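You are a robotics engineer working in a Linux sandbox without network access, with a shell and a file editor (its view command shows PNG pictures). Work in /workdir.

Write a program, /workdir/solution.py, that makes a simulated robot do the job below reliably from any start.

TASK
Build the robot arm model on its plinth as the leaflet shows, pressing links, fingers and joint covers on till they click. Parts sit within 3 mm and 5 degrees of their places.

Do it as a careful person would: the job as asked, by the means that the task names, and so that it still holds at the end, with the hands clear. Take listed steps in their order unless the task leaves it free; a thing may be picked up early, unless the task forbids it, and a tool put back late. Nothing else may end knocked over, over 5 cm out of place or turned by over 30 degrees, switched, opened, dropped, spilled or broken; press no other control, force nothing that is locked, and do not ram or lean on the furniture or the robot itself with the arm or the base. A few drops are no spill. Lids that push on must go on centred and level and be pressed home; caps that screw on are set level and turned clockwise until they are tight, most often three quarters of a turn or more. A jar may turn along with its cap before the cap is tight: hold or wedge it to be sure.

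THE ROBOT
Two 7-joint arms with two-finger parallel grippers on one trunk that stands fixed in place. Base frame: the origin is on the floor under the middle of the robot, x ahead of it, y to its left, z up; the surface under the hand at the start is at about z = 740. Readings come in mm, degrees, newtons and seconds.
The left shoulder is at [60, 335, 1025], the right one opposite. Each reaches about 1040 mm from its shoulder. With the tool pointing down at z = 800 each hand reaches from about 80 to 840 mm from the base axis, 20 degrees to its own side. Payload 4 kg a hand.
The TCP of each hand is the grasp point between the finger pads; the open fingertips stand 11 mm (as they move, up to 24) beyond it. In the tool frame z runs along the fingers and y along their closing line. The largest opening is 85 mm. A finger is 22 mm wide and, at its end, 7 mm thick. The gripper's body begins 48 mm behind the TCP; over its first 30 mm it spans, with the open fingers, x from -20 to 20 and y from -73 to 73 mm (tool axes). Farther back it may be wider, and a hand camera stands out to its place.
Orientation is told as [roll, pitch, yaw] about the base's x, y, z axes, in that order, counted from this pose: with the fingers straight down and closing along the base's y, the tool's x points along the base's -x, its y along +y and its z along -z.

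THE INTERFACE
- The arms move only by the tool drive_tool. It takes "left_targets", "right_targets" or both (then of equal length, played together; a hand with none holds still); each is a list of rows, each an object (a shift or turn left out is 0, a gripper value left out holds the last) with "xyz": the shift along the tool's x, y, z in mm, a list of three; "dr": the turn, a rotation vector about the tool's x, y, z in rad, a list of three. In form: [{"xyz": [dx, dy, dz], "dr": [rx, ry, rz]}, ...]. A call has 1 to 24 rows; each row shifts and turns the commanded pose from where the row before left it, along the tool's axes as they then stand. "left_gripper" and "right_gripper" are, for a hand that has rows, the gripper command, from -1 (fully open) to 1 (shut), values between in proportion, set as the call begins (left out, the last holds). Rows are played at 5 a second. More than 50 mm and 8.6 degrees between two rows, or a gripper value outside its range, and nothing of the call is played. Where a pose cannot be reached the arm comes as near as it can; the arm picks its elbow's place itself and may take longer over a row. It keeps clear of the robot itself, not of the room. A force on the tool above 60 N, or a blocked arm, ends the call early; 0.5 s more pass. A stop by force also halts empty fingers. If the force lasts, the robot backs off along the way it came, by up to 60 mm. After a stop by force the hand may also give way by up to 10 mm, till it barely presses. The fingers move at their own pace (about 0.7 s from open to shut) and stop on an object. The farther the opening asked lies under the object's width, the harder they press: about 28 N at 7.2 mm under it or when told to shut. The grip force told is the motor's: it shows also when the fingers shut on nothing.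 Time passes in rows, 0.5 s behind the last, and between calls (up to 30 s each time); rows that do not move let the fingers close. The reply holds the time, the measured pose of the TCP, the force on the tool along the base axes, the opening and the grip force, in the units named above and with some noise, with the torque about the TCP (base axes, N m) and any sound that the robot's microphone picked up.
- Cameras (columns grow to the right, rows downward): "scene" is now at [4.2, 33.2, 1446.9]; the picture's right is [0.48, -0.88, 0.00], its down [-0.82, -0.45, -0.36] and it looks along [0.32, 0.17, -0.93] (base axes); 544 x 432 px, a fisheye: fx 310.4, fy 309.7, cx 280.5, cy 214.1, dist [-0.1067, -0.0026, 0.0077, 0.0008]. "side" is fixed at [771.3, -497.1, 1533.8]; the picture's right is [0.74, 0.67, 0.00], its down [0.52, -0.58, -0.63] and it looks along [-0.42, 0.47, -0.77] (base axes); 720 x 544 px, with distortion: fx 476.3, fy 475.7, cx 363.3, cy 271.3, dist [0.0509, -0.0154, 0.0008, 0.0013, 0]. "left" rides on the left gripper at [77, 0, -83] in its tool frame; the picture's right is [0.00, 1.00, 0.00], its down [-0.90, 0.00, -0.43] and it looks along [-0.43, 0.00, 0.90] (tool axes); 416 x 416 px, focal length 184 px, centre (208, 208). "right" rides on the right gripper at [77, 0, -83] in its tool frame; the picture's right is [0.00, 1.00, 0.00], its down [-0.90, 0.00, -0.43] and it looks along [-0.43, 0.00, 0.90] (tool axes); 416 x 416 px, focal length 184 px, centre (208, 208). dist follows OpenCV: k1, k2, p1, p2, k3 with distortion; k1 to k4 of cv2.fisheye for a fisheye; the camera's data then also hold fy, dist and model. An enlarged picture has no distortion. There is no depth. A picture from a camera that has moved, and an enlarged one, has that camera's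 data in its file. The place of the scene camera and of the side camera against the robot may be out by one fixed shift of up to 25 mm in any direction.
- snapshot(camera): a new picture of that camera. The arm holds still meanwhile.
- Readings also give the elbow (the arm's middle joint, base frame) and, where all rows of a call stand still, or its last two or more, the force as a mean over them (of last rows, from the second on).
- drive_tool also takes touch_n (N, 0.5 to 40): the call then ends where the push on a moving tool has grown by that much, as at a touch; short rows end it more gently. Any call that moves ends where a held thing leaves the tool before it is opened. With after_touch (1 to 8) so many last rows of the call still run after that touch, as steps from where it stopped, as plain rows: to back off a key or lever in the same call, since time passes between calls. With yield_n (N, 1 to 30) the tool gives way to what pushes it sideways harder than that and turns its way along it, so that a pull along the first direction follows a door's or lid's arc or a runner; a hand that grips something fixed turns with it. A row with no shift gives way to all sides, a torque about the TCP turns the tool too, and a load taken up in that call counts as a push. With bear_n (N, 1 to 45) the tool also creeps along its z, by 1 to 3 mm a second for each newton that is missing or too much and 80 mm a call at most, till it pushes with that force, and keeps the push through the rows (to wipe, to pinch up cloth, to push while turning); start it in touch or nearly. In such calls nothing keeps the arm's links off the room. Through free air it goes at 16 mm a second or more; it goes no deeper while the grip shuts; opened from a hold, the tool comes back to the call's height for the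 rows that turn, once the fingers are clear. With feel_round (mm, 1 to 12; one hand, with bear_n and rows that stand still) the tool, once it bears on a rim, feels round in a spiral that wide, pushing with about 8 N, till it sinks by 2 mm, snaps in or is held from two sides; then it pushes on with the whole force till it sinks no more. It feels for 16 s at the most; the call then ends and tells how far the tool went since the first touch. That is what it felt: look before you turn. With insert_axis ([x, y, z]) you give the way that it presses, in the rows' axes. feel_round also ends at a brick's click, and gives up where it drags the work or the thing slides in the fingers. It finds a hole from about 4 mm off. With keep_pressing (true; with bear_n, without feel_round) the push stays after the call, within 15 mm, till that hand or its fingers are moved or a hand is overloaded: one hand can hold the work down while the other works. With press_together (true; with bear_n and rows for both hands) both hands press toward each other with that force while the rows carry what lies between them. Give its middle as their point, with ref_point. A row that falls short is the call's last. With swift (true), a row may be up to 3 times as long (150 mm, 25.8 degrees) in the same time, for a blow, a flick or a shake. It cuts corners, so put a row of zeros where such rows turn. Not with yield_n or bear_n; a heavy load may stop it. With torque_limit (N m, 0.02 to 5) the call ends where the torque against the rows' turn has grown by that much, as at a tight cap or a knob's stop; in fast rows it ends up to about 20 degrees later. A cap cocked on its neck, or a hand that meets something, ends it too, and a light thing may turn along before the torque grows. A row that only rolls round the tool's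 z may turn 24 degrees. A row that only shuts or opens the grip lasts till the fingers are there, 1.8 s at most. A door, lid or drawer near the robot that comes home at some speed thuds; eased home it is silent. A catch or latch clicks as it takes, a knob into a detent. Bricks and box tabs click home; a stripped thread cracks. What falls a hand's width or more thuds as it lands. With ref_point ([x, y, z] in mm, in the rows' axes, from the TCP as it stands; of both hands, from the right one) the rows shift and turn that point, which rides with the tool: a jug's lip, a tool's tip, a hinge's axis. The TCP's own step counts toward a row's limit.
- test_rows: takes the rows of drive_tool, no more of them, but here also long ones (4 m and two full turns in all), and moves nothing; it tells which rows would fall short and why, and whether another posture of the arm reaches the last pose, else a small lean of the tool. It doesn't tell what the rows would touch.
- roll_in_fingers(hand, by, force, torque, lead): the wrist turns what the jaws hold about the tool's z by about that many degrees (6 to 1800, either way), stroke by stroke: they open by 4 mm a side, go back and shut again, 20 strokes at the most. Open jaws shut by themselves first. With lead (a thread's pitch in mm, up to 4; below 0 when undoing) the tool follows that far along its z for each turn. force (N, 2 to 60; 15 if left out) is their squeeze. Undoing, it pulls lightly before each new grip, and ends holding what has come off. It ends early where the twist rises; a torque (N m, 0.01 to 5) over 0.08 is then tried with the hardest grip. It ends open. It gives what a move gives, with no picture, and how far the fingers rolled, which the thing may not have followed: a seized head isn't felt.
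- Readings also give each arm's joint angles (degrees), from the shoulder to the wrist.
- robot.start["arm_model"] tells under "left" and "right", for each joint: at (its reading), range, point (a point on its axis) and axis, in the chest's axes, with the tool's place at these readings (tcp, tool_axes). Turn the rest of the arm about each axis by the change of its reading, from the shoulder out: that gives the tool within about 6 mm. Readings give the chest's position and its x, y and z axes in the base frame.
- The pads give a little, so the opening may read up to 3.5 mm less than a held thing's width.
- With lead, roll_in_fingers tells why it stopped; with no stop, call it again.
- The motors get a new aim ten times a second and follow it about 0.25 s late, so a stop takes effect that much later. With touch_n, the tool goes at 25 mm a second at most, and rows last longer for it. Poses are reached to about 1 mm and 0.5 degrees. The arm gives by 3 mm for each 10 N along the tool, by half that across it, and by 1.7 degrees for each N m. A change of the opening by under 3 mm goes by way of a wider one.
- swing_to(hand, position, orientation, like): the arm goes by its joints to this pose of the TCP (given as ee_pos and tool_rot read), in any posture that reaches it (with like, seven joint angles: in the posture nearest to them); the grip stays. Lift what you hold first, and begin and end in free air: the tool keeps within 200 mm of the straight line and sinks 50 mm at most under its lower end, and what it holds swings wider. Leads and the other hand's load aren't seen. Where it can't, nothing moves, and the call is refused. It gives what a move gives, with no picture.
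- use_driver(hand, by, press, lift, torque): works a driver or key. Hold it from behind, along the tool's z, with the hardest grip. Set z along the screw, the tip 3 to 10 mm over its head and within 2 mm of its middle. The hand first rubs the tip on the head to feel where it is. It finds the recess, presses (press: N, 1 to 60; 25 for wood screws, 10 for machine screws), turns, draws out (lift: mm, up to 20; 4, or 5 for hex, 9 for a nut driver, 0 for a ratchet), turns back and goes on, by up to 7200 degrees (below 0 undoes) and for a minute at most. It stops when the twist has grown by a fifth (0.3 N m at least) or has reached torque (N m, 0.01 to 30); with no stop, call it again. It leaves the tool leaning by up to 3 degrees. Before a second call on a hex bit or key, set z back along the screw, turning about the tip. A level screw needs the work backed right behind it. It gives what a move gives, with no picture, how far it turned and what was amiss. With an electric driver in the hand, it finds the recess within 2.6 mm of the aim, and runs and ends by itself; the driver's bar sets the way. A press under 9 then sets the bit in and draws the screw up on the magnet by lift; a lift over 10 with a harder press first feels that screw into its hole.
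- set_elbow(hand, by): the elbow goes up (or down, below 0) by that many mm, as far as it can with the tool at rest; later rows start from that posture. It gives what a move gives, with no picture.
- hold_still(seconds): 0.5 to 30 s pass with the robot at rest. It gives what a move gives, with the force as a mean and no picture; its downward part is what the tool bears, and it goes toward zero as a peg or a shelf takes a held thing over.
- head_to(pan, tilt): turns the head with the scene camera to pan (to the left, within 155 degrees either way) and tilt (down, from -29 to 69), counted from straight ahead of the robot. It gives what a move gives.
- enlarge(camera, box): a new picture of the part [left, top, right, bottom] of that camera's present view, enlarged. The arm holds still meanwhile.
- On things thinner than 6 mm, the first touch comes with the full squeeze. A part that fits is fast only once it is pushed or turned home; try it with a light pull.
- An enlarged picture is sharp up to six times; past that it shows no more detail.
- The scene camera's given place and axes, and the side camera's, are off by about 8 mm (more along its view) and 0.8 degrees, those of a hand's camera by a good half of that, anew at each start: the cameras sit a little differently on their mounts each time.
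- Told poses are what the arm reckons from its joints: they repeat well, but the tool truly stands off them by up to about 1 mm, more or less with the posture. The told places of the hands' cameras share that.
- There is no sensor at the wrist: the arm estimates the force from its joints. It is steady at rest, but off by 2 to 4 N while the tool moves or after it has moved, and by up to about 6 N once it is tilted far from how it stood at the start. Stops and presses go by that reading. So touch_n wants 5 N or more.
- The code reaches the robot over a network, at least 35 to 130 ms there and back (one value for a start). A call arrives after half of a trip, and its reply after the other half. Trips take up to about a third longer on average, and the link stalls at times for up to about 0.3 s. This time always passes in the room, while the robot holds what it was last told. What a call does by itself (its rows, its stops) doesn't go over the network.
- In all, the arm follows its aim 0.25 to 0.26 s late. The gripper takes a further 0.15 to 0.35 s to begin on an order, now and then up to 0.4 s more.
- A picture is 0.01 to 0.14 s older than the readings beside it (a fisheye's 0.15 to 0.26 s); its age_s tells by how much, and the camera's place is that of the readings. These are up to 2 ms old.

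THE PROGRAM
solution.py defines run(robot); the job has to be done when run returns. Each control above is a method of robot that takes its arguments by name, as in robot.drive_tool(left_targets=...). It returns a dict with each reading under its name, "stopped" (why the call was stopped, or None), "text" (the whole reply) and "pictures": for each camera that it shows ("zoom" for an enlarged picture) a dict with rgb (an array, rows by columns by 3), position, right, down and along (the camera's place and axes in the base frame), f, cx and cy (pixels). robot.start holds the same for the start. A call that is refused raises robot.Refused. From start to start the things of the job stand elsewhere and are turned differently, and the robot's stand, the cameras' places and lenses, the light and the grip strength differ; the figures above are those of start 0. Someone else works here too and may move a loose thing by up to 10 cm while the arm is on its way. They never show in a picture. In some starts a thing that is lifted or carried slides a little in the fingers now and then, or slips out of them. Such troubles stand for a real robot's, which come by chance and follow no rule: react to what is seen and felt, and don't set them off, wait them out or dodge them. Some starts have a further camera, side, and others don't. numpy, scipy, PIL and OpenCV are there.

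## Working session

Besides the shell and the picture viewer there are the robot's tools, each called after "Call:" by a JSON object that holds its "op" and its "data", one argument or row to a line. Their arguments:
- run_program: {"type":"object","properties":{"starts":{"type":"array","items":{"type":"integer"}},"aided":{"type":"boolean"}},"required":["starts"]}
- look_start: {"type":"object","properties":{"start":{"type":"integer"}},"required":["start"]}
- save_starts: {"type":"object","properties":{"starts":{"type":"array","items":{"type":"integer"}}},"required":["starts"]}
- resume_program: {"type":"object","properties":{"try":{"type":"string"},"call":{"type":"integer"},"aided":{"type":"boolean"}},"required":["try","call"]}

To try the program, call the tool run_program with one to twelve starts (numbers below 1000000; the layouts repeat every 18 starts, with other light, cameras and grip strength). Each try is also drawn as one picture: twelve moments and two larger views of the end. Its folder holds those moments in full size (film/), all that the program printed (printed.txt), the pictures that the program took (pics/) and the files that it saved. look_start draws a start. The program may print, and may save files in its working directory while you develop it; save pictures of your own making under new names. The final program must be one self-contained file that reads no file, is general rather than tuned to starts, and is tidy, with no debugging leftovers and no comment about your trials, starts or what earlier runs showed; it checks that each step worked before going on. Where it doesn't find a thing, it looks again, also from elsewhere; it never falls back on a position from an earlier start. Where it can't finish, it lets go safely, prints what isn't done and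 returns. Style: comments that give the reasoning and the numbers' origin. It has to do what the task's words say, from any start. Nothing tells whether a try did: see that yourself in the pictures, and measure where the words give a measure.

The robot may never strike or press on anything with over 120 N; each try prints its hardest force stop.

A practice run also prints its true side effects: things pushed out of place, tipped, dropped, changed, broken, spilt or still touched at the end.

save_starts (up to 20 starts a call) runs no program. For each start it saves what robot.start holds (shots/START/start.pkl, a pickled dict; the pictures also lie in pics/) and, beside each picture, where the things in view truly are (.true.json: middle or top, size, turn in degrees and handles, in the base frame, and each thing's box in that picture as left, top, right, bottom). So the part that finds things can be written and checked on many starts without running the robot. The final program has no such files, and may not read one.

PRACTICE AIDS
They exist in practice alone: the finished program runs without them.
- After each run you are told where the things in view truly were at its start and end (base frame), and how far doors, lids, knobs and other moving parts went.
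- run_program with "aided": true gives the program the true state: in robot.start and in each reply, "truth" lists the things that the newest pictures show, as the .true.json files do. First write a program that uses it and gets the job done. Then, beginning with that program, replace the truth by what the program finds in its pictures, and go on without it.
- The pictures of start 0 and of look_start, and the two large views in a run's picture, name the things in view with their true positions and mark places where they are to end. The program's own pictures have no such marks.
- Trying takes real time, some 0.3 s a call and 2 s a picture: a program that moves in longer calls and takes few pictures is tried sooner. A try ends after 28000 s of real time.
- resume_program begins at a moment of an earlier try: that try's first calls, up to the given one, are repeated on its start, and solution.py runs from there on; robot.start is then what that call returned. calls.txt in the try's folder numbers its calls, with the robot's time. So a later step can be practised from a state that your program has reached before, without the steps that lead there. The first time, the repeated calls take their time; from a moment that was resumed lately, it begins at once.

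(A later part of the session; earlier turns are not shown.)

```bash
cd /workdir && cat src/d_kin.py src/e_arm.py src/f_room.py src/dbg.py
```

```text
# --------------------------------------------------------------------------------------
# The arms' kinematics
# --------------------------------------------------------------------------------------

class Chain:
    """One arm's joints, from robot.start["arm_model"]."""

    MARGIN = np.array([15, 8, 15, 5, 20, 8, 14])   # degrees kept from the joints' ends

    def __init__(self, model, chest):
        self.at = np.array(model["at"])
        self.range = np.array(model["range"])
        self.points = apply(chest, model["point"])
        self.axes = unit(np.array(model["axis"]) @ chest[:3, :3].T)
        self.tool = chest @ pose(Rotation.from_matrix(np.array(model["tool_axes"]).T).as_matrix(),
                                 model["tcp"])
        self.shoulder = self.points[1]
        self.side = np.sign(self.shoulder[1])
        self.wrist = apply(inv(self.tool), self.points[5])
        self.span = np.linalg.norm(self.points[[3, 5]] - self.points[[1, 3]], axis=1)

    def forward(self, q):
        """The tool's pose, and a point on each joint's axis and that axis."""
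        R, t = np.eye(3), np.zeros(3)
        points, axes = np.empty((7, 3)), np.empty((7, 3))
        for j, angle in enumerate(np.radians(q - self.at)):
            points[j], axes[j] = R @ self.points[j] + t, R @ self.axes[j]
            R = R @ cv2.Rodrigues(self.axes[j] * angle)[0]
            t = points[j] - R @ self.points[j]
        return pose(R, t) @ self.tool, points, axes

    def refine(self, goal, q):
        """Newton steps from q to the goal; joint 3, which sets the elbow, stays."""
        q, free = np.array(q, float), [0, 1, 3, 4, 5, 6]
        for _ in range(30):
            T, points, axes = self.forward(q)
            error = np.r_[(goal[:3, 3] - T[:3, 3]) / 300, rotvec(goal @ inv(T))]
            if np.abs(error).max() < 1e-3:
                return q
            J = np.hstack([np.cross(axes, T[:3, 3] - points) / 300, axes]).T[:, free]
            step = np.degrees(J.T @ np.linalg.solve(J @ J.T + 1e-3 * np.eye(6), error))
            q[free] += step * min(1, 30 / np.abs(step).max())
        return None

    def within(self, q, share=1.0):
        """Whether the joints keep that share of their margins."""
        margin = share * self.MARGIN
        return bool(np.all((q > self.range[:, 0] + margin) & (q < self.range[:, 1] - margin)))

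    def solve(self, goal):
        """Joint angles for the pose with the elbow high and outward, or None.

        The wrist is bent the way it is at the start, so no move has to pass its straight posture.
        """
        to_wrist = apply(goal, self.wrist) - self.shoulder
        upper, lower = self.span
        bend = (to_wrist @ to_wrist - upper ** 2 - lower ** 2) / (2 * upper * lower)
        if not np.cos(np.radians(self.range[3, 1] - self.MARGIN[3])) < bend < np.cos(np.radians(25)):
            return None
        bearing = -self.side * np.degrees(np.arctan2(to_wrist[1], to_wrist[0]))
        for elbow in (-45, -62, -20, -78, 5):
            q = np.array([bearing + elbow / 2, 45, elbow, np.degrees(np.arccos(bend)), 20, 60, 0])
            T, _, axes = self.forward(q)
            q[6] += np.degrees(rotvec(goal @ inv(T)) @ axes[6])
            q = self.refine(goal, q)
            if q is None:
                continue
            if q[5] < 0:
                q = np.r_[q[:4], q[4] + 180, -q[5], q[6] + 180]
            q = (q + 180) % 360 - 180
            if q[5] > 18 and self.within(q):
                return q
        return None

# --------------------------------------------------------------------------------------
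# Moving an arm and using its camera
# --------------------------------------------------------------------------------------

class Arm:
    def __init__(self, rig, name):
        self.rig, self.name = rig, name
        start = rig.robot.start
        self.chain = Chain(start["arm_model"][name],
                           pose(np.array(start["chest axes"]).T, start["chest position"]))
        self.aim = self.now()           # the commanded pose, which the rows count from
        self.lens = View(start["pictures"][name])
        self.mount = inv(self.now()) @ self.lens.told
        self.mount_error = np.eye(4)
        self.load = None                # the part it holds, as a Thing in the tool frame
        self.hold = None                # and how it holds it

    def read(self, what):
        return np.array(self.rig.reading[f"{self.name}_{what}"], float)

    def now(self):
        return tool_pose(self.read("ee_pos"), self.read("tool_rot"))

    def joints(self):
        return self.read("joint angles")

    def force(self):
        return self.read("force")

    def opening(self):
        return float(self.read("grip_width"))

    def camera(self):
        """The camera's pose in the tool frame."""
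        return self.mount @ self.mount_error

    def drive(self, rows, opening=None, **options):
        if opening is not None:
            options[f"{self.name}_gripper"] = float(1 - 2 * np.clip(opening, 0, 85) / 85)
        return self.rig.call("drive_tool", **{f"{self.name}_targets": rows}, **options)

    def move(self, *goals, step=40.0, rest=0, opening=None, **options):
        """Straight lines through the goals, step mm a row. Returns why it stopped, or None."""
        poses = [self.aim]
        for goal in goals:
            start = poses[-1]
            d = to_six(inv(start) @ goal)
            n = max(1, int(np.ceil(np.linalg.norm(d[:3]) / step)), int(np.ceil(apart(start, goal)[1] / 8)))
            poses += [start @ from_six(d * k / n) for k in range(1, n + 1)]
        poses += [poses[-1]] * rest
        rows = [to_six(inv(a) @ b) for a, b in zip(poses, poses[1:])]
        rows = [{"xyz": d[:3].tolist(), "dr": d[3:].tolist()} for d in rows]
        for k in range(0, len(rows), 24):
            reply = self.drive(rows[k:k + 24], opening, **options)
            self.aim = poses[min(k + 24, len(rows))]
            if reply["stopped"] or "out of reach" in reply["text"]:
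                self.aim = self.now()
                return reply["stopped"] or "out of reach"
        return None

    def go(self, *goals, **options):
        """A move through free air, where any stop is trouble."""
        stop = self.move(*goals, **options)
        if stop:
            raise Trouble(f"{self.name} arm: {stop}")

    def settle(self, goal, within=0.35, step=40.0):
        """Goes to the goal and takes out what the joints' friction leaves over."""
        self.go(goal, rest=2, step=step)
        for _ in range(4):
            distance, angle = apart(self.now(), goal)
            if distance < within and angle < within:
                break
            self.go(self.aim @ inv(self.now()) @ goal, rest=2)

    def grip(self, opening):
        self.move(self.aim, opening=opening)

    def swing(self, q):
        """Goes to these joint angles; by rows along the same way if the robot will not swing."""
        goal = self.chain.forward(q)[0]
        rpy = Rotation.from_matrix(goal[:3, :3] @ TOOL_DOWN).as_euler("xyz", degrees=True)
        try:
            stop = self.rig.call("swing_to", hand=self.name, position=goal[:3, 3].tolist(),
                                 orientation=rpy.tolist(), like=np.asarray(q).tolist())["stopped"]
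            self.aim = self.now() if stop else goal
        except self.rig.robot.Refused:
            stop = self.move(*(self.chain.forward(k)[0] for k in np.linspace(self.joints(), q, 9)[1:]))
        if stop:
            raise Trouble(f"{self.name} arm: {stop}")

    def view(self, points=None, margin=8.0):
        """A picture: the whole view, or enlarged round these points and so many mm more."""
        if points is None:
            picture = self.rig.call("snapshot", camera=self.name)["pictures"][self.name]
        else:
            T, full = self.now() @ self.camera(), self.lens.size[0]
            pixels = np.clip(self.lens.project(points, T), 0, full)
            low, high = pixels.min(0), pixels.max(0)
            room = margin * self.lens.f / max(apply(inv(T), points)[:, 2].mean(), 50)
            half = np.clip((high - low).max() / 2 + room, full / 12, full / 2)      # six times at most
            centre = np.clip((low + high) / 2, half, full - half)
            window = np.r_[centre - half, centre + half].tolist()
            picture = self.rig.call("enlarge", camera=self.name, box=window)["pictures"]["zoom"]
        hidden = [apply(self.now(), box(*ranges)) for ranges in finger_boxes(self.opening())]
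        return View(picture, self.mount_error, hidden)


class Rig:
    """The robot with its latest readings."""

    def __init__(self, robot):
        self.robot, self.reading, self.heard = robot, dict(robot.start), ""
        self.left, self.right = Arm(self, "left"), Arm(self, "right")

    def call(self, control, **arguments):
        reply = getattr(self.robot, control)(**arguments)
        self.reading.update(reply)
        self.heard += " " + str(reply.get("heard") or "")
        return reply



# --------------------------------------------------------------------------------------
# The room: what is where, and ways for an arm that touch nothing
# --------------------------------------------------------------------------------------

class Room:
    def __init__(self):
        self.level = 740.0          # the table's height as the task gives it; measured later
        self.outline = None         # the table's top
        self.tall = []              # the corners of tall things that are no part of the kit
        self.low = []               # and of low ones
        self.loose = []             # the parts that lie about
        self.lost_at = None         # where a part was last had or seen before it went missing
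        self.plinth = None
        self.built = []             # the steps that are done

    def placed(self, step):
        return Thing(step.kind, self.plinth.T @ step.seat)

    def model(self):
        return [self.plinth, *map(self.placed, self.built)] if self.plinth else []

    def things(self, but=()):
        return [thing for thing in self.loose + self.model() if thing not in but]

    def pieces(self, but=()):
        return [piece for thing in self.things(but) for piece in thing.pieces()]

    def points(self, but=()):
        return np.vstack([np.zeros((1, 3)), *(thing.points() for thing in self.things(but)),
                          *map(skin, self.tall + self.low)])

    def missing(self):
        """The kinds of the parts that are neither built in nor known to lie somewhere."""
        kinds = [step.kind for step in STEPS if step not in self.built]
        for thing in self.loose:
            kinds.remove(thing.kind)
        return kinds

    def lies_flat(self, thing):
        return thing.tilt() < 5 and abs(thing.T[2, 3] - self.level) < 4

    def floor(self, points):
        """The height of the plinth's top or else the table's at these points."""
        if self.plinth is None:
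            return self.level
        over = np.all(np.abs(apply(inv(self.plinth.T), points)[..., :2]) < (75, 56), axis=-1)
        return self.level + PLINTH.thick * over

    def inside(self, point):
        """How far a point is from the table's edge; below 0 it is off the table."""
        return cv2.pointPolygonTest(self.outline, (float(point[0]), float(point[1])), True)


def skin(corners, gap=12.0):
    """Points at most about gap mm apart over the convex hull of the corners."""
    points = []
    for a, b, c in corners[ConvexHull(corners).simplices]:
        n = int(np.linalg.norm([a - b, b - c, c - a], axis=1).max() / gap) + 1
        i, j = np.triu_indices(n + 1)
        points.append(a + np.outer(i, b - a) / n + np.outer(n - j, c - a) / n)
    points = np.vstack(points)
    return points[np.unique(np.round(points / (0.7 * gap)), axis=0, return_index=True)[1]]


def to_segment(points, a, b):
    along = np.clip((points - a) @ (b - a) / ((b - a) @ (b - a)), 0, 1)
    return np.linalg.norm(points - a - along[:, None] * (b - a), axis=1)


def limbs(chain, q):
    """The tool's pose, and the ends and the radius of each limb."""
    T, joints, _ = chain.forward(q)
    ends = [apply(T, (0, 0, -185)), joints[5], joints[3], joints[1]]
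    return T, list(zip(ends, ends[1:], LIMBS))


def balls(arm, q):
    """Balls (x, y, z, radius) that together hold an arm at these joint angles, with its load."""
    T, parts = limbs(arm.chain, q)
    found = [np.c_[np.linspace(a, b, 12), np.full(12, radius + 3)] for a, b, radius in parts]
    for ranges in np.vstack([finger_boxes(arm.opening()), HAND]):
        grid = box(*(np.linspace(a, b, int((b - a) / 22) + 2) for a, b in ranges))
        found.append(np.c_[apply(T, grid), np.full(len(grid), 3)])
    if arm.load:
        points = apply(T, arm.load.points()[::3])
        found.append(np.c_[points, np.zeros(len(points))])
    return np.vstack(found)


class Space:
    """The free space for one arm, as things stand now."""

    def __init__(self, room, arm, but=(), more=(), alone=False):
        """Leaves out the things in but, adds those in more; if alone, the other arm is left out."""
        self.room, self.arm, self.chain = room, arm, arm.chain
        points = np.vstack([room.points(but), *(thing.points() for thing in more)])
        self.balls = np.c_[points, np.zeros(len(points))]
        if not alone:
            other = arm.rig.left if arm is arm.rig.right else arm.rig.right
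            self.balls = np.vstack([self.balls, balls(other, other.joints())])
        self.tree = cKDTree(self.balls[:, :3])

    def gap(self, q, opening, load=None, at_table=False):
        """The least distance (mm) from the arm to anything; at_table, the table is no
        obstacle to the pads, nor to the rest of the hand while that stays 4 mm over it."""
        T, parts = limbs(self.chain, q)
        points, radii = self.balls[:, :3], self.balls[:, 3]
        local = apply(inv(T), points)
        near = np.linalg.norm(local - (0, 0, -80), axis=1) < 260
        gaps = [100.0, *(from_hand(local[near], opening) - radii[near])]
        heights = undersides(T, opening) - self.room.level
        gaps += list(heights[2:][heights[2:] < 4] - 4 if at_table else heights)
        for a, b, radius in parts:
            gaps += [np.min(to_segment(points, a, b) - radii) - radius,
                     min(a[2], b[2]) - radius - self.room.level]
        if load:
            held = apply(T @ load.T, load.kind.points[::3])
            distance, nearest = self.tree.query(held)
            gaps += [np.min(distance - radii[nearest]), held[:, 2].min() - self.room.level]
        return min(gaps)

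    def reach(self, goal, opening, least, **options):
        """Joint angles for the pose if the arm keeps that far from everything there, else None."""
        q = self.chain.solve(goal)
        return q if q is not None and self.gap(q, opening, **options) >= least else None

    def free(self, a, b, least):
        """Whether the straight way between two postures keeps that gap, and a load over the table."""
        lever = np.array([950, 950, 650, 700, 400, 400, 150])       # mm from each axis, at most
        length, load = np.abs(np.radians(b - a)) @ lever, self.arm.load
        edge = [self.room.inside(self.chain.forward(q)[0][:3, 3]) for q in (a, b)] if load else []
        done = 0.0
        while done < length:
            q = a + (b - a) * done / length
            gap = self.gap(q, self.arm.opening(), load)
            if gap < least:
                return False
            if load and self.room.inside(self.chain.forward(q)[0][:3, 3]) < min(*edge, 60) - 10:
                return False
            done += gap - least + 10
        return True

    def link(self, a, b, least):
        """Postures that lead from a to b, by the joints' straight way or else by the tool's; or None."""
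        if self.free(a, b, least):
            return [b]
        start, end = (self.chain.forward(q)[0][:3, 3] for q in (a, b))
        way = [a]
        for share in (0.25, 0.5, 0.75):
            q = a + (b - a) * share
            q = self.chain.refine(pose(self.chain.forward(q)[0][:3, :3], start + (end - start) * share), q)
            if q is None or not self.chain.within(q, 0.5) or not self.free(way[-1], q, least):
                return None
            way.append(q)
        return way[1:] + [b] if self.free(way[-1], b, least) else None

    def route(self, end):
        """Postures that lead to the end: direct if that is free, else up and over."""
        start = self.arm.joints()
        least = min(18, *(self.gap(q, self.arm.opening(), self.arm.load) - 3 for q in (start, end)))

        def ways_out(q):
            T = self.chain.forward(q)[0]
            yield q
            for up, back in ((50, 0), (50, 60), (130, 0), (130, 90), (230, 40)):
                k = self.chain.refine(shift(0, 0, up) @ T @ shift(0, 0, -back), q)
                if k is not None and self.chain.within(k, 0.5) and self.free(q, k, least):
                    yield k

        if self.free(start, end, least):
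            return [end]
        pairs = sorted(itertools.product(enumerate(ways_out(start)), enumerate(ways_out(end))),
                       key=lambda pair: pair[0][0] + pair[1][0])
        for (i, a), (j, b) in pairs:
            if way := self.link(a, b, least):
                return [a] * (i > 0) + way + [end] * (j > 0)
        for x, y in ((420, 150), (420, 300), (420, 0), (560, 200)):
            via = self.chain.solve(tool_pose((x, y * self.chain.side, self.room.level + 320), (0, 0, 180)))
            if via is None:
                continue
            for via[6] in np.linspace(start[6], end[6], 3):
                there = next(([a] * (i > 0) + way for (i, a), (j, _) in pairs
                              if j == 0 and (way := self.link(a, via.copy(), least))), None)
                on = there and next((way + [end] * (j > 0) for (i, _), (j, b) in pairs
                                     if i == 0 and (way := self.link(via, b, least))), None)
                if on:
                    return there + on
        raise Trouble(f"no free way for the {self.arm.name} arm")

    def travel(self, goal, q=None):
        """Brings the tool to the goal through free air."""
        q = self.chain.solve(goal) if q is None else q
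        if q is None:
            raise Trouble(f"a pose is out of the {self.arm.name} arm's reach")
        here = self.arm.joints()
        for there in self.route(q):
            # In short swings the robot has no cause to leave the way that was checked.
            n = int(np.abs(there - here)[:6].max() / 50) + 1
            for k in np.linspace(here, there, n + 1)[1:]:
                self.arm.swing(k)
            here = there
        self.arm.aim = self.chain.forward(q)[0]

# ---- dev only
import pickle as _pk, time as _tm
np.set_printoptions(precision=2,suppress=True,linewidth=170)
def log(*a):
    with open('log.txt','a') as f: print(*a,file=f)
def _rec(control,a,r):
    if isinstance(r,dict): r=dict(r,pictures={k:dict(p,rgb=cv2.imencode('.png',np.ascontiguousarray(p['rgb']))[1]) for k,p in (r.get('pictures') or {}).items()})
    with open('rec.pkl','ab') as f: _pk.dump((control,a,r),f)
_init=Rig.__init__
def _init2(self,robot):
    _rec('start',{},robot.start); _init(self,robot)
Rig.__init__=_init2
_call=Rig.call
_n=[0]
def _logged(self,control,**a):
    try: r=_call(self,control,**a)
    except self.robot.Refused as e:
        log('   REFUSED',control,e); _rec(control,a,str(e)); raise
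    _n[0]+=1; _rec(control,a,r)
    self.truth=r.get('truth',getattr(self,'truth',None))
    if control in('enlarge','snapshot'): return r
    h=a.get('hand') or ('left' if 'left_targets' in a else 'right')
    ex=[l[:170] for l in r['text'].split('\n') if not l.startswith(('left_','right_','chest','head','time','left joints','right joints','stopped','stops so','hardest','tru'))]
    o={k:v for k,v in a.items() if 'targets' not in k and k not in('position','orientation','like','hand','insert_axis')}
    log('   #%d %.1f %s %s'%(_n[0],r['time'],control[:5],h[0]),len(a.get(h+'_targets',[])),{k:round(v,2) for k,v in o.items()} or '',r[h+'_ee_pos'],r[h+'_tool_rot'],'F',r[h+'_force'],'w',r[h+'_grip_width'],r[h+'_gripper_force'],'q',[round(x) for x in r[h+'_joint angles']],(r['stopped'] or '')[:110],ex or '')
    return r
Rig.call=_logged
def dump(name,o): _pk.dump(o,open(name+'.pkl','wb'))
def vd(v): return dict(rgb=v.rgb.astype(np.uint8),right=v.told[:3,0],down=v.told[:3,1],along=v.told[:3,2],position=v.told[:3,3],f=v.f,cx=v.centre[0]+.5,cy=v.centre[1]+.5,hidden=v.hidden,err=inv(v.told)@v.T)
_NAMES={"model plinth":PLINTH,"shoulder post":POST,"upper arm link":UPPER,"forearm link":FORE,"gripper body":BODY,"gripper finger":FINGER,"large joint cover":LARGE,"medium joint cover":MEDIUM,"small joint cover":SMALL}
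def check(b,thing):
    tr=[t for t in getattr(b.rig,'truth',None) or [] if _NAMES.get(t['name']) is thing.kind]
    if not tr: return ''
    c=apply(thing.T,(thing.kind.corners.min(0)+thing.kind.corners.max(0))/2)
    t=min(tr,key=lambda t:np.linalg.norm(c-t['centre']))
    return 'TRUTH d %s yaw %s tilt %s'%((c-t['centre']).round(1),t.get('yaw'),t.get('tilt'))
_shown=[0]
def show(name,views,things,around=()):
    ims=[]
    for v in views:
        im=(255*(np.clip(v.rgb[...,::-1],0,255)/255)**.7).astype(np.uint8).copy()
        for t in things:
            ar=[*around,*(p for o in things if o is not t for p in o.pieces())]
            pts,_=rim_points(v,t.T,t.kind,ar)
            for u in v.project(apply(t.T,pts)): cv2.circle(im,tuple(np.round(u*16).astype(int).tolist()),14,(0,0,255),-1,cv2.LINE_AA,4)
            p,n,e,_=match(v,t.T,t.kind,0.5,ar)
            if len(p):
                for u,x in zip(e,np.sum((v.project(apply(t.T,p))-e)*n,1)):
                    if abs(x)<1: cv2.circle(im,tuple(np.round(u*16).astype(int).tolist()),14,(0,255,255),-1,cv2.LINE_AA,4)
        ims.append(im)
    _shown[0]+=1
    n='v%03d_%s_%d'%(_shown[0],name,_n[0])
    cv2.imwrite(n+'.jpg',np.hstack(ims)); dump(n,dict(views=[vd(v) for v in views],things=[(t.kind.name,t.T) for t in things],around=list(around)))
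```

```bash
cd /workdir && cat src/g_find.py src/g_gfallen.py
```

```text
# --------------------------------------------------------------------------------------
# Finding things in pictures
# --------------------------------------------------------------------------------------

def top_view(tiles, offset):
    """Joins pictures from one place into one that looks straight down, a pixel to about a mm."""
    eye = np.array(tiles[0]["position"])
    top = View({"rgb": np.zeros((950, 1250, 3)), "position": eye, "right": -Y, "down": -X,
                "along": -Z, "f": 720.0, "cx": 550.0, "cy": 1050.0})
    far = eye + 500 * top.rays(np.stack(np.meshgrid(*map(np.arange, top.size)), -1))
    best = np.zeros(top.rgb.shape[:2])
    for tile in map(View, tiles):
        pixels = tile.project(far)
        depth = np.minimum(pixels, tile.size - 1 - pixels).min(-1)      # from the tile's border
        top.rgb[depth > best] = sample(tile.rgb, pixels)[depth > best]
        best = np.maximum(best, depth)
    top.T = shift(offset) @ top.told
    return top


def blobs(mask, least):
    """The connected patches of a mask with at least so many pixels, as (column, row) lists."""
    n, labels, stats, _ = cv2.connectedComponentsWithStats(mask.astype(np.uint8))
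    for k in np.flatnonzero(stats[1:, cv2.CC_STAT_AREA] >= least) + 1:
        x, y, w, h = stats[k, :4]
        yield np.argwhere(labels[y:y + h, x:x + w] == k)[:, ::-1] + (x, y)


def disc(size):
    return cv2.getStructuringElement(cv2.MORPH_ELLIPSE, (int(size) | 1,) * 2)


def colour_mask(view, colour, scale):
    """The pixels of that colour; scale is pixels to a mm. Grey is what is greyer than its surround."""
    like = likeness(cv2.GaussianBlur(view.rgb, (0, 0), max(0.6, 0.4 * scale)), colour)
    if colour == "grey":
        mask = like > cv2.morphologyEx(like, cv2.MORPH_OPEN, np.ones((int(50 * scale) | 1,) * 2)) + 0.3
    else:
        mask = like > 0.5
    if colour == "yellow":      # closes the lettering
        mask = cv2.morphologyEx(mask.astype(np.uint8), cv2.MORPH_CLOSE, disc(5 * scale))
    return cv2.morphologyEx(mask.astype(np.uint8), cv2.MORPH_OPEN, disc(max(3, 2.5 * scale)))


def rim_votes(view, like, kind, R, centres):
    """For a cover turned by R at each centre: the share of its outline that is on a sharp edge in
    the picture like. A shadow may be as dark as a cover, but its edge is soft."""
    outward, axis = circle(0, 0, 1, 24) @ R[:, :2].T, R[:, 2]
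    sight = centres - view.T[:3, 3]
    end = -np.sign((sight @ axis)[:, None] * (sight @ outward.T))[..., None] * axis      # face or back
    rim = centres[:, None] + kind.radius * outward + 4.8 * end
    pixels = view.project(rim)
    mm = view.project(rim + outward + 0.6 * end) - pixels
    a, b, c, d = (sample(like, pixels + k * mm) for k in (-3.6, -1.2, 1.2, 3.6))
    return np.clip((np.maximum(b - c, 0.6 * (c - b)) - 0.5 * np.abs(a - b + c - d)) / 0.2, 0, 1).mean(1)


def cover_guesses(views, kinds, spots, turns, least, apart_mm):
    """The covers, turned in one of these ways over one of these spots, that most of a rim votes for."""
    if not len(spots) or not kinds:
        return
    likes = [likeness(cv2.GaussianBlur(view.rgb, (0, 0), max(0.6, 0.3 * view.scale(spots[0]))), "grey")
             for view in views]
    covers = [Thing(kind, shift(-apply(R, kind.middle) * (1, 1, 0) - apply(R, kind.corners)[:, 2].min() * Z) @ R)
              for kind in kinds for R in turns]
    votes = np.array([np.mean([rim_votes(view, like, cover.kind, cover.T[:3, :3], spots + cover.middle())
                               for view, like in zip(views, likes)], 0) for cover in covers])
    while votes.max() > least:
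        which, k = np.unravel_index(np.argmax(votes), votes.shape)
        votes[:, np.linalg.norm(spots - spots[k], axis=1) < apart_mm] = 0
        yield Thing(covers[which].kind, shift(spots[k]) @ covers[which].T)


def dark_spots(view, level, visible):
    """Points of the table, 1.3 mm apart, over which something dark is seen."""
    scale = view.f / abs(view.T[2, 3] - level)
    core = cv2.erode(colour_mask(view, "grey", scale) & visible, np.ones((int(7 * scale) | 1,) * 2))
    step = max(1, int(1.3 * scale))
    pixels = np.argwhere(core[::step, ::step])[:, ::-1] * step
    return view.on_level(pixels[view.rays(pixels)[:, 2] < -0.3], level + SMALL.middle[2]) - SMALL.middle


def overlap(view, blob, T, kind, visible):
    """Moves the pose level till the part's silhouette is centred on the blob; and how alike they are."""
    reach = int(2.5 * kind.radius * view.scale(apply(T, kind.middle)))
    (left, top), (right, bottom) = np.maximum(blob.min(0) - reach, 0), blob.max(0) + reach
    visible, height = visible[top:bottom, left:right], apply(T, kind.middle)[2]
    for _ in range(3):
        drawn = np.zeros_like(visible)
        for piece in kind.pieces:
            outline = np.round(view.project(apply(T, piece)) - (left, top)).astype(np.int32)
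            cv2.fillConvexPoly(drawn, cv2.convexHull(outline), 1)
        moments = cv2.moments(drawn & visible)
        if not moments["m00"]:
            return T, 0.0
        centre = np.array([moments["m10"], moments["m01"]]) / moments["m00"] + (left, top)
        T = shift(view.on_level(blob.mean(0), height) - view.on_level(centre, height)) @ T
    common = drawn[blob[:, 1] - top, blob[:, 0] - left].sum()
    return T, common / (len(blob) + moments["m00"] - common)


def sightings(view, kinds, level, around=()):
    """The parts of these kinds that lie at that level in the view, as (score, Thing), best first."""
    scale = view.f / abs(view.T[2, 3] - level)
    visible = 1 - view.mask([*view.hidden, *around], 1)
    spread, found = spread_of((5, 5, 0.5), (0.2, 0.2, 8)), []
    colours = {kind.colour for kind in kinds}
    if "grey" in colours:
        for cover in cover_guesses([view], COVERS, dark_spots(view, level, visible), [np.eye(4)], 0.55, 24):
            cover.T, score = fit([Thing(cover.kind)], cover.T, [view], spread, 2.0, around)
            found.append((score - 0.25, cover))
    for colour in colours - {"grey"}:
        for blob in blobs(colour_mask(view, colour, scale) & visible, 100 * scale ** 2):
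            if view.rays(blob.mean(0))[2] > -0.3:       # too near the horizon to be on the table
                continue
            rated = []
            for kind in (kind for kind in kinds if kind.colour == colour):
                spot = shift(view.on_level(blob.mean(0), level + kind.middle[2]))
                poses = [spot @ turn(Z, yaw) @ shift(-kind.middle) for yaw in range(0, 360, 10)]
                if not 0.55 < len(blob) / (view.mask(Thing(kind, poses[0]).pieces()).sum() + 1) < 1.7:
                    continue
                tried = sorted((overlap(view, blob, T, kind, visible) for T in poses), key=lambda t: -t[1])
                end_for_end = [t for t in tried if apart(t[0], tried[0][0])[1] > 50]
                for T, alike in tried[:1] + end_for_end[:1]:
                    if alike > 0.6:
                        T, score = fit([Thing(kind)], T, [view], spread, 4.0, around)
                        rated.append((score + overlap(view, blob, T, kind, visible)[1] - 1, Thing(kind, T)))
            found += sorted(rated, key=lambda pair: -pair[0])[:1]
    return sorted((pair for pair in found if pair[0] > 0.3), key=lambda pair: -pair[0])


def plinth_sightings(view, level, around=(), like=None):
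    """The poses of the plinth that go with the labels in the view.

    A label looks the same end for end. It is taken as turned like the given pose, or else so
    that the plinth's dark top lies behind it.
    """
    for _, label in sightings(view, [LABEL], level, around):
        both = [label.T, label.T @ shift(LABEL.middle) @ turn(Z, 180) @ shift(-LABEL.middle)]
        top = box((-65, -45, 45, 65), (-15, 10, 40), (PLINTH.thick,))
        values = [sample(view.rgb, view.project(apply(T, top))[None]).max(-1).mean() for T in both]
        if like is not None:
            yield min(both, key=lambda T: apart(T, like)[1])
        elif min(values) < 0.8 * max(values):
            yield both[np.argmin(values)]


def table_outline(view, level):
    """The hull of the big bright patch, which is the table."""
    value = cv2.GaussianBlur(view.rgb, (0, 0), 2).min(-1).astype(np.uint8)
    limit = cv2.threshold(value[value > 0], 0, 255, cv2.THRESH_OTSU)[0]
    bright = cv2.morphologyEx((value > limit).astype(np.uint8), cv2.MORPH_OPEN, disc(21))
    patch = hull(max(blobs(bright, 1), key=len))
    return hull(view.on_level(patch, level)[:, :2]).astype(np.float32)


def stereo_points(views):
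    """Points in space, from corners that are followed through views a few cm apart."""
    greys = [view.rgb.mean(-1).astype(np.uint8) for view in views]
    pixels = [cv2.goodFeaturesToTrack(greys[0], 900, 0.01, 3, mask=1 - views[0].mask(views[0].hidden, 6))]
    for a, b in zip(greys, greys[1:]):
        pixels.append(cv2.calcOpticalFlowPyrLK(a, b, pixels[-1], None, winSize=(11, 11), maxLevel=3)[0])
    pixels = [p[:, 0] for p in pixels]
    rays = [unit(view.rays(p)) for view, p in zip(views, pixels)]
    across = [np.eye(3) - r[:, :, None] * r[:, None] for r in rays]
    eyes = sum(A @ view.T[:3, 3] for A, view in zip(across, views))
    points = np.linalg.solve(sum(across) + 1e-9 * np.eye(3), eyes[..., None])[..., 0]
    miss = np.max([np.linalg.norm(view.project(points) - p, axis=1) for view, p in zip(views, pixels)], 0)
    return points[miss < 0.6]


def tall_things(points, level):
    """The corners of a leaning box, filled down to the table, round each tall cluster of points."""
    points = points[(points[:, 2] > level + 50) & (np.linalg.norm(points[:, :2], axis=1) < 1250)]
    if len(points) < 20:
        return []
    points = points[cKDTree(points).query(points, 4)[0][:, 3] < 35]      # stray matches stand alone
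    groups = fcluster(linkage(points), 70, "distance") if len(points) > 1 else np.zeros(len(points))
    found = []
    for cluster in (points[groups == k] for k in np.unique(groups)):
        if len(cluster) < 20 or np.percentile(cluster[:, 2], 90) < level + 100:
            continue
        normal = np.linalg.svd(cluster - cluster.mean(0), full_matrices=False)[2][2]
        along = unit(np.cross(Z, normal))
        up = np.cross(normal, along)
        axes = np.array([along, up * np.sign(up[2]), normal])
        local = cluster @ axes.T
        blank = 14          # the margin of a sheet shows no corners
        corners = box(np.percentile(local[:, 0], (1, 99)) + (-blank, blank),
                      [np.percentile(local[:, 1], 99.5) + 2 * blank],
                      np.percentile(local[:, 2], (15, 85))) @ axes
        foot = corners - np.outer(corners[:, 2] - level, axes[1] / max(axes[1, 2], 0.7))
        found.append(np.vstack([corners, foot, corners * (1, 1, 0) + level * Z]))
    return found


def low_things(view, level, around):
    """The corners of a prism round each coloured patch that is too big for a part, such as cloth."""
    rgb = cv2.GaussianBlur(view.rgb, (0, 0), 2)
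    coloured = (np.ptp(rgb, axis=2) > 0.35 * rgb.max(-1) + 10) & (view.mask(around, 10) == 0)
    found = []
    for blob in blobs(cv2.morphologyEx(coloured.astype(np.uint8), cv2.MORPH_OPEN, disc(7)), 9000):
        rim = view.on_level(hull(blob), level + 15)[:, :2]
        middle = rim.mean(0)
        # Heaped cloth: thin at its rim, and up to 6 cm high farther in.
        found.append(np.vstack([np.c_[middle + (rim - middle) * size, np.full(len(rim), level + height)]
                                for size, height in ((1, 0), (1, 25), (0.75, 60))]))
    return found


# --------------------------------------------------------------------------------------
# Finding a part that fell: it may lie, lean or stand in any way
# --------------------------------------------------------------------------------------

ORIENTATIONS = Rotation.random(6000, random_state=0).as_matrix()       # some 13 degrees apart


def tangent_planes(view, blob, hidden):
    """Planes (outward normal, offset) through the eye that touch the blob where nothing hides it."""
    outline, planes = hull(blob).astype(int), []
    for outward in circle(0, 0, 1, 20):
        x, y = outline[np.argmax(outline @ outward)]
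        if not hidden[y, x]:
            a, b = view.rays((x, y) + 0.5 * outward + np.outer((0, 1), (-outward[1], outward[0])))
            normal = unit(np.cross(b, a))
            planes.append(np.r_[normal, normal @ view.T[:3, 3]])
    return planes


def poses_between(kind, planes):
    """A few unlike poses in which the part touches all these planes, the best first.

    Once the part's turn is given, each plane sets one linear condition on its place.
    """
    normals, offsets = planes[:, :3], planes[:, 3]
    corners, solver = kind.corners[::3].T.astype(np.float32), np.linalg.pinv(normals)

    def placed(R):
        left = offsets - np.array([((n @ R).astype(np.float32) @ corners).max(-1) for n in normals]).T
        places = left @ solver.T
        return places, np.abs(left - places @ normals.T).mean(1)

    R = ORIENTATIONS[np.argsort(placed(ORIENTATIONS)[1])[:60]]
    nudges = np.vstack([np.zeros(3), np.eye(3), -np.eye(3), box(*[(-0.6, 0.6)] * 3)])
    for degrees in (8, 8, 4, 4, 2, 2, 1):
        tried = R[:, None] @ Rotation.from_rotvec(np.radians(degrees) * nudges).as_matrix()
        R = tried[np.arange(len(R)), placed(tried.reshape(-1, 3, 3))[1].reshape(len(R), -1).argmin(1)]
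    places, misses = placed(R)
    poses = []
    for k in np.argsort(misses):
        T = pose(R[k], places[k])
        if misses[k] < min(misses.min() + 0.8, 4) and all(apart(T, other)[1] > 20 for other in poses):
            poses.append(T)
    return poses[:6]


def stray_spots(view, colour, room):
    """Where the view shows a patch of that colour, of a part's size, that nothing known explains."""
    scale = view.f / abs(view.T[2, 3] - room.level)
    known = room.tall + room.pieces(but=[room.plinth] * (colour != "grey"))
    visible = 1 - view.mask([*view.hidden, *known], int(5 * scale) + 1)
    mask = colour_mask(view, colour, scale) & visible
    if colour == "grey":        # of what is dark, only what has sharp edges
        like = likeness(view.rgb, colour)
        edges = np.abs(cv2.GaussianBlur(like, (0, 0), max(0.7, 0.4 * scale))
                       - cv2.GaussianBlur(like, (0, 0), max(2.1, 1.2 * scale))) > 0.1
        mask &= cv2.morphologyEx(edges.astype(np.uint8), cv2.MORPH_CLOSE, disc(22 * scale))
        mask = cv2.morphologyEx(mask, cv2.MORPH_OPEN, disc(6 * scale))
    for blob in blobs(mask, 50 * scale ** 2):
        if view.rays(blob.mean(0))[2] < -0.3:
            spot = view.on_level(blob.mean(0), room.level + 10)
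            if len(blob) < 8500 * view.scale(spot) ** 2 and room.inside(spot) > 0 and spot[0] < 1050:
                yield spot


def fallen_guesses(views, kinds, spot, room, around):
    """Rough poses for a part of one of these kinds, which are of one colour, near the spot."""
    if kinds[0] in COVERS:
        spots = spot + box(*[np.arange(-39, 40, 1.5)] * 2, (0,))
        spots[:, 2] = room.floor(spots)
        turns = [turn(Z, yaw) @ turn(X, tilt) for tilt, yaws in
                 ((0, [0]), (30, range(0, 360, 45)), (60, range(0, 360, 30)), (90, range(0, 180, 12)))
                 for yaw in yaws]
        return list(itertools.islice(cover_guesses(views, kinds, spots, turns, 0.25, 5), 8))
    planes = []
    for view in views:
        known = [*view.hidden, *around]
        mask = colour_mask(view, kinds[0].colour, view.scale(spot)) & (1 - view.mask(known, 3))
        hidden = view.mask(known, 6)
        hidden[:2], hidden[-2:], hidden[:, :2], hidden[:, -2:] = 1, 1, 1, 1
        found = list(blobs(mask, 30 * view.scale(spot) ** 2))
        if found:
            away = [np.linalg.norm(blob - view.project(spot), axis=1).min() for blob in found]
            planes += tangent_planes(view, found[np.argmin(away)], hidden)
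    if len(planes) < 16:
        return []
    return [Thing(kind, T) for kind in kinds for T in poses_between(kind, np.array(planes))]


def turned_over(thing):
    """The part with face and back changed over: every plate is its own mirror image."""
    kind = thing.kind
    axis = unit(kind.middle * (1, 1, 0)) if kind not in COVERS else X
    return Thing(kind, thing.T @ shift(0, 0, kind.thick) @ turn(axis, 180))


def socket_seen(views, thing):
    """From 1, if the views show a socket where the part's back is and none on its face, to -1."""
    return 0.0


def identify(views, kinds, spot, room):
    """The part that these views show near the spot, or None."""
    around = room.tall + room.pieces(but=[room.plinth])
    for view in views if room.plinth and room.floor(spot) == room.level else ():
        if (view.T[:2, 3] - spot[:2]) @ (room.plinth.T[:2, 3] - spot[:2]) > 0:      # it stands between
            view.hidden += room.plinth.pieces()
    rated = []
    for guess in fallen_guesses(views, kinds, spot, room, around):
        guess.T, score = fit([Thing(guess.kind)], guess.T, views, spread_of(4, 6), 3.0, around)
        for thing in (guess, turned_over(guess)):
            # It rests on the table or on the plinth, and no peg of it is sunk in them.
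            low = thing.corners()[:, 2].min() - room.level
            unsupported = min(abs(low), abs(low - PLINTH.thick), 6)
            rated.append((score - unsupported / 40 + 0.1 * socket_seen(views, thing), thing))
    log('IDENT', [(round(float(s), 2), t.kind.name[:5], round(t.tilt())) for s, t in sorted(rated, key=lambda p: -p[0])[:5]])  #DEV
    score, thing = max(rated, key=lambda pair: pair[0], default=(0, None))
    return thing if score > 0.4 else None
```

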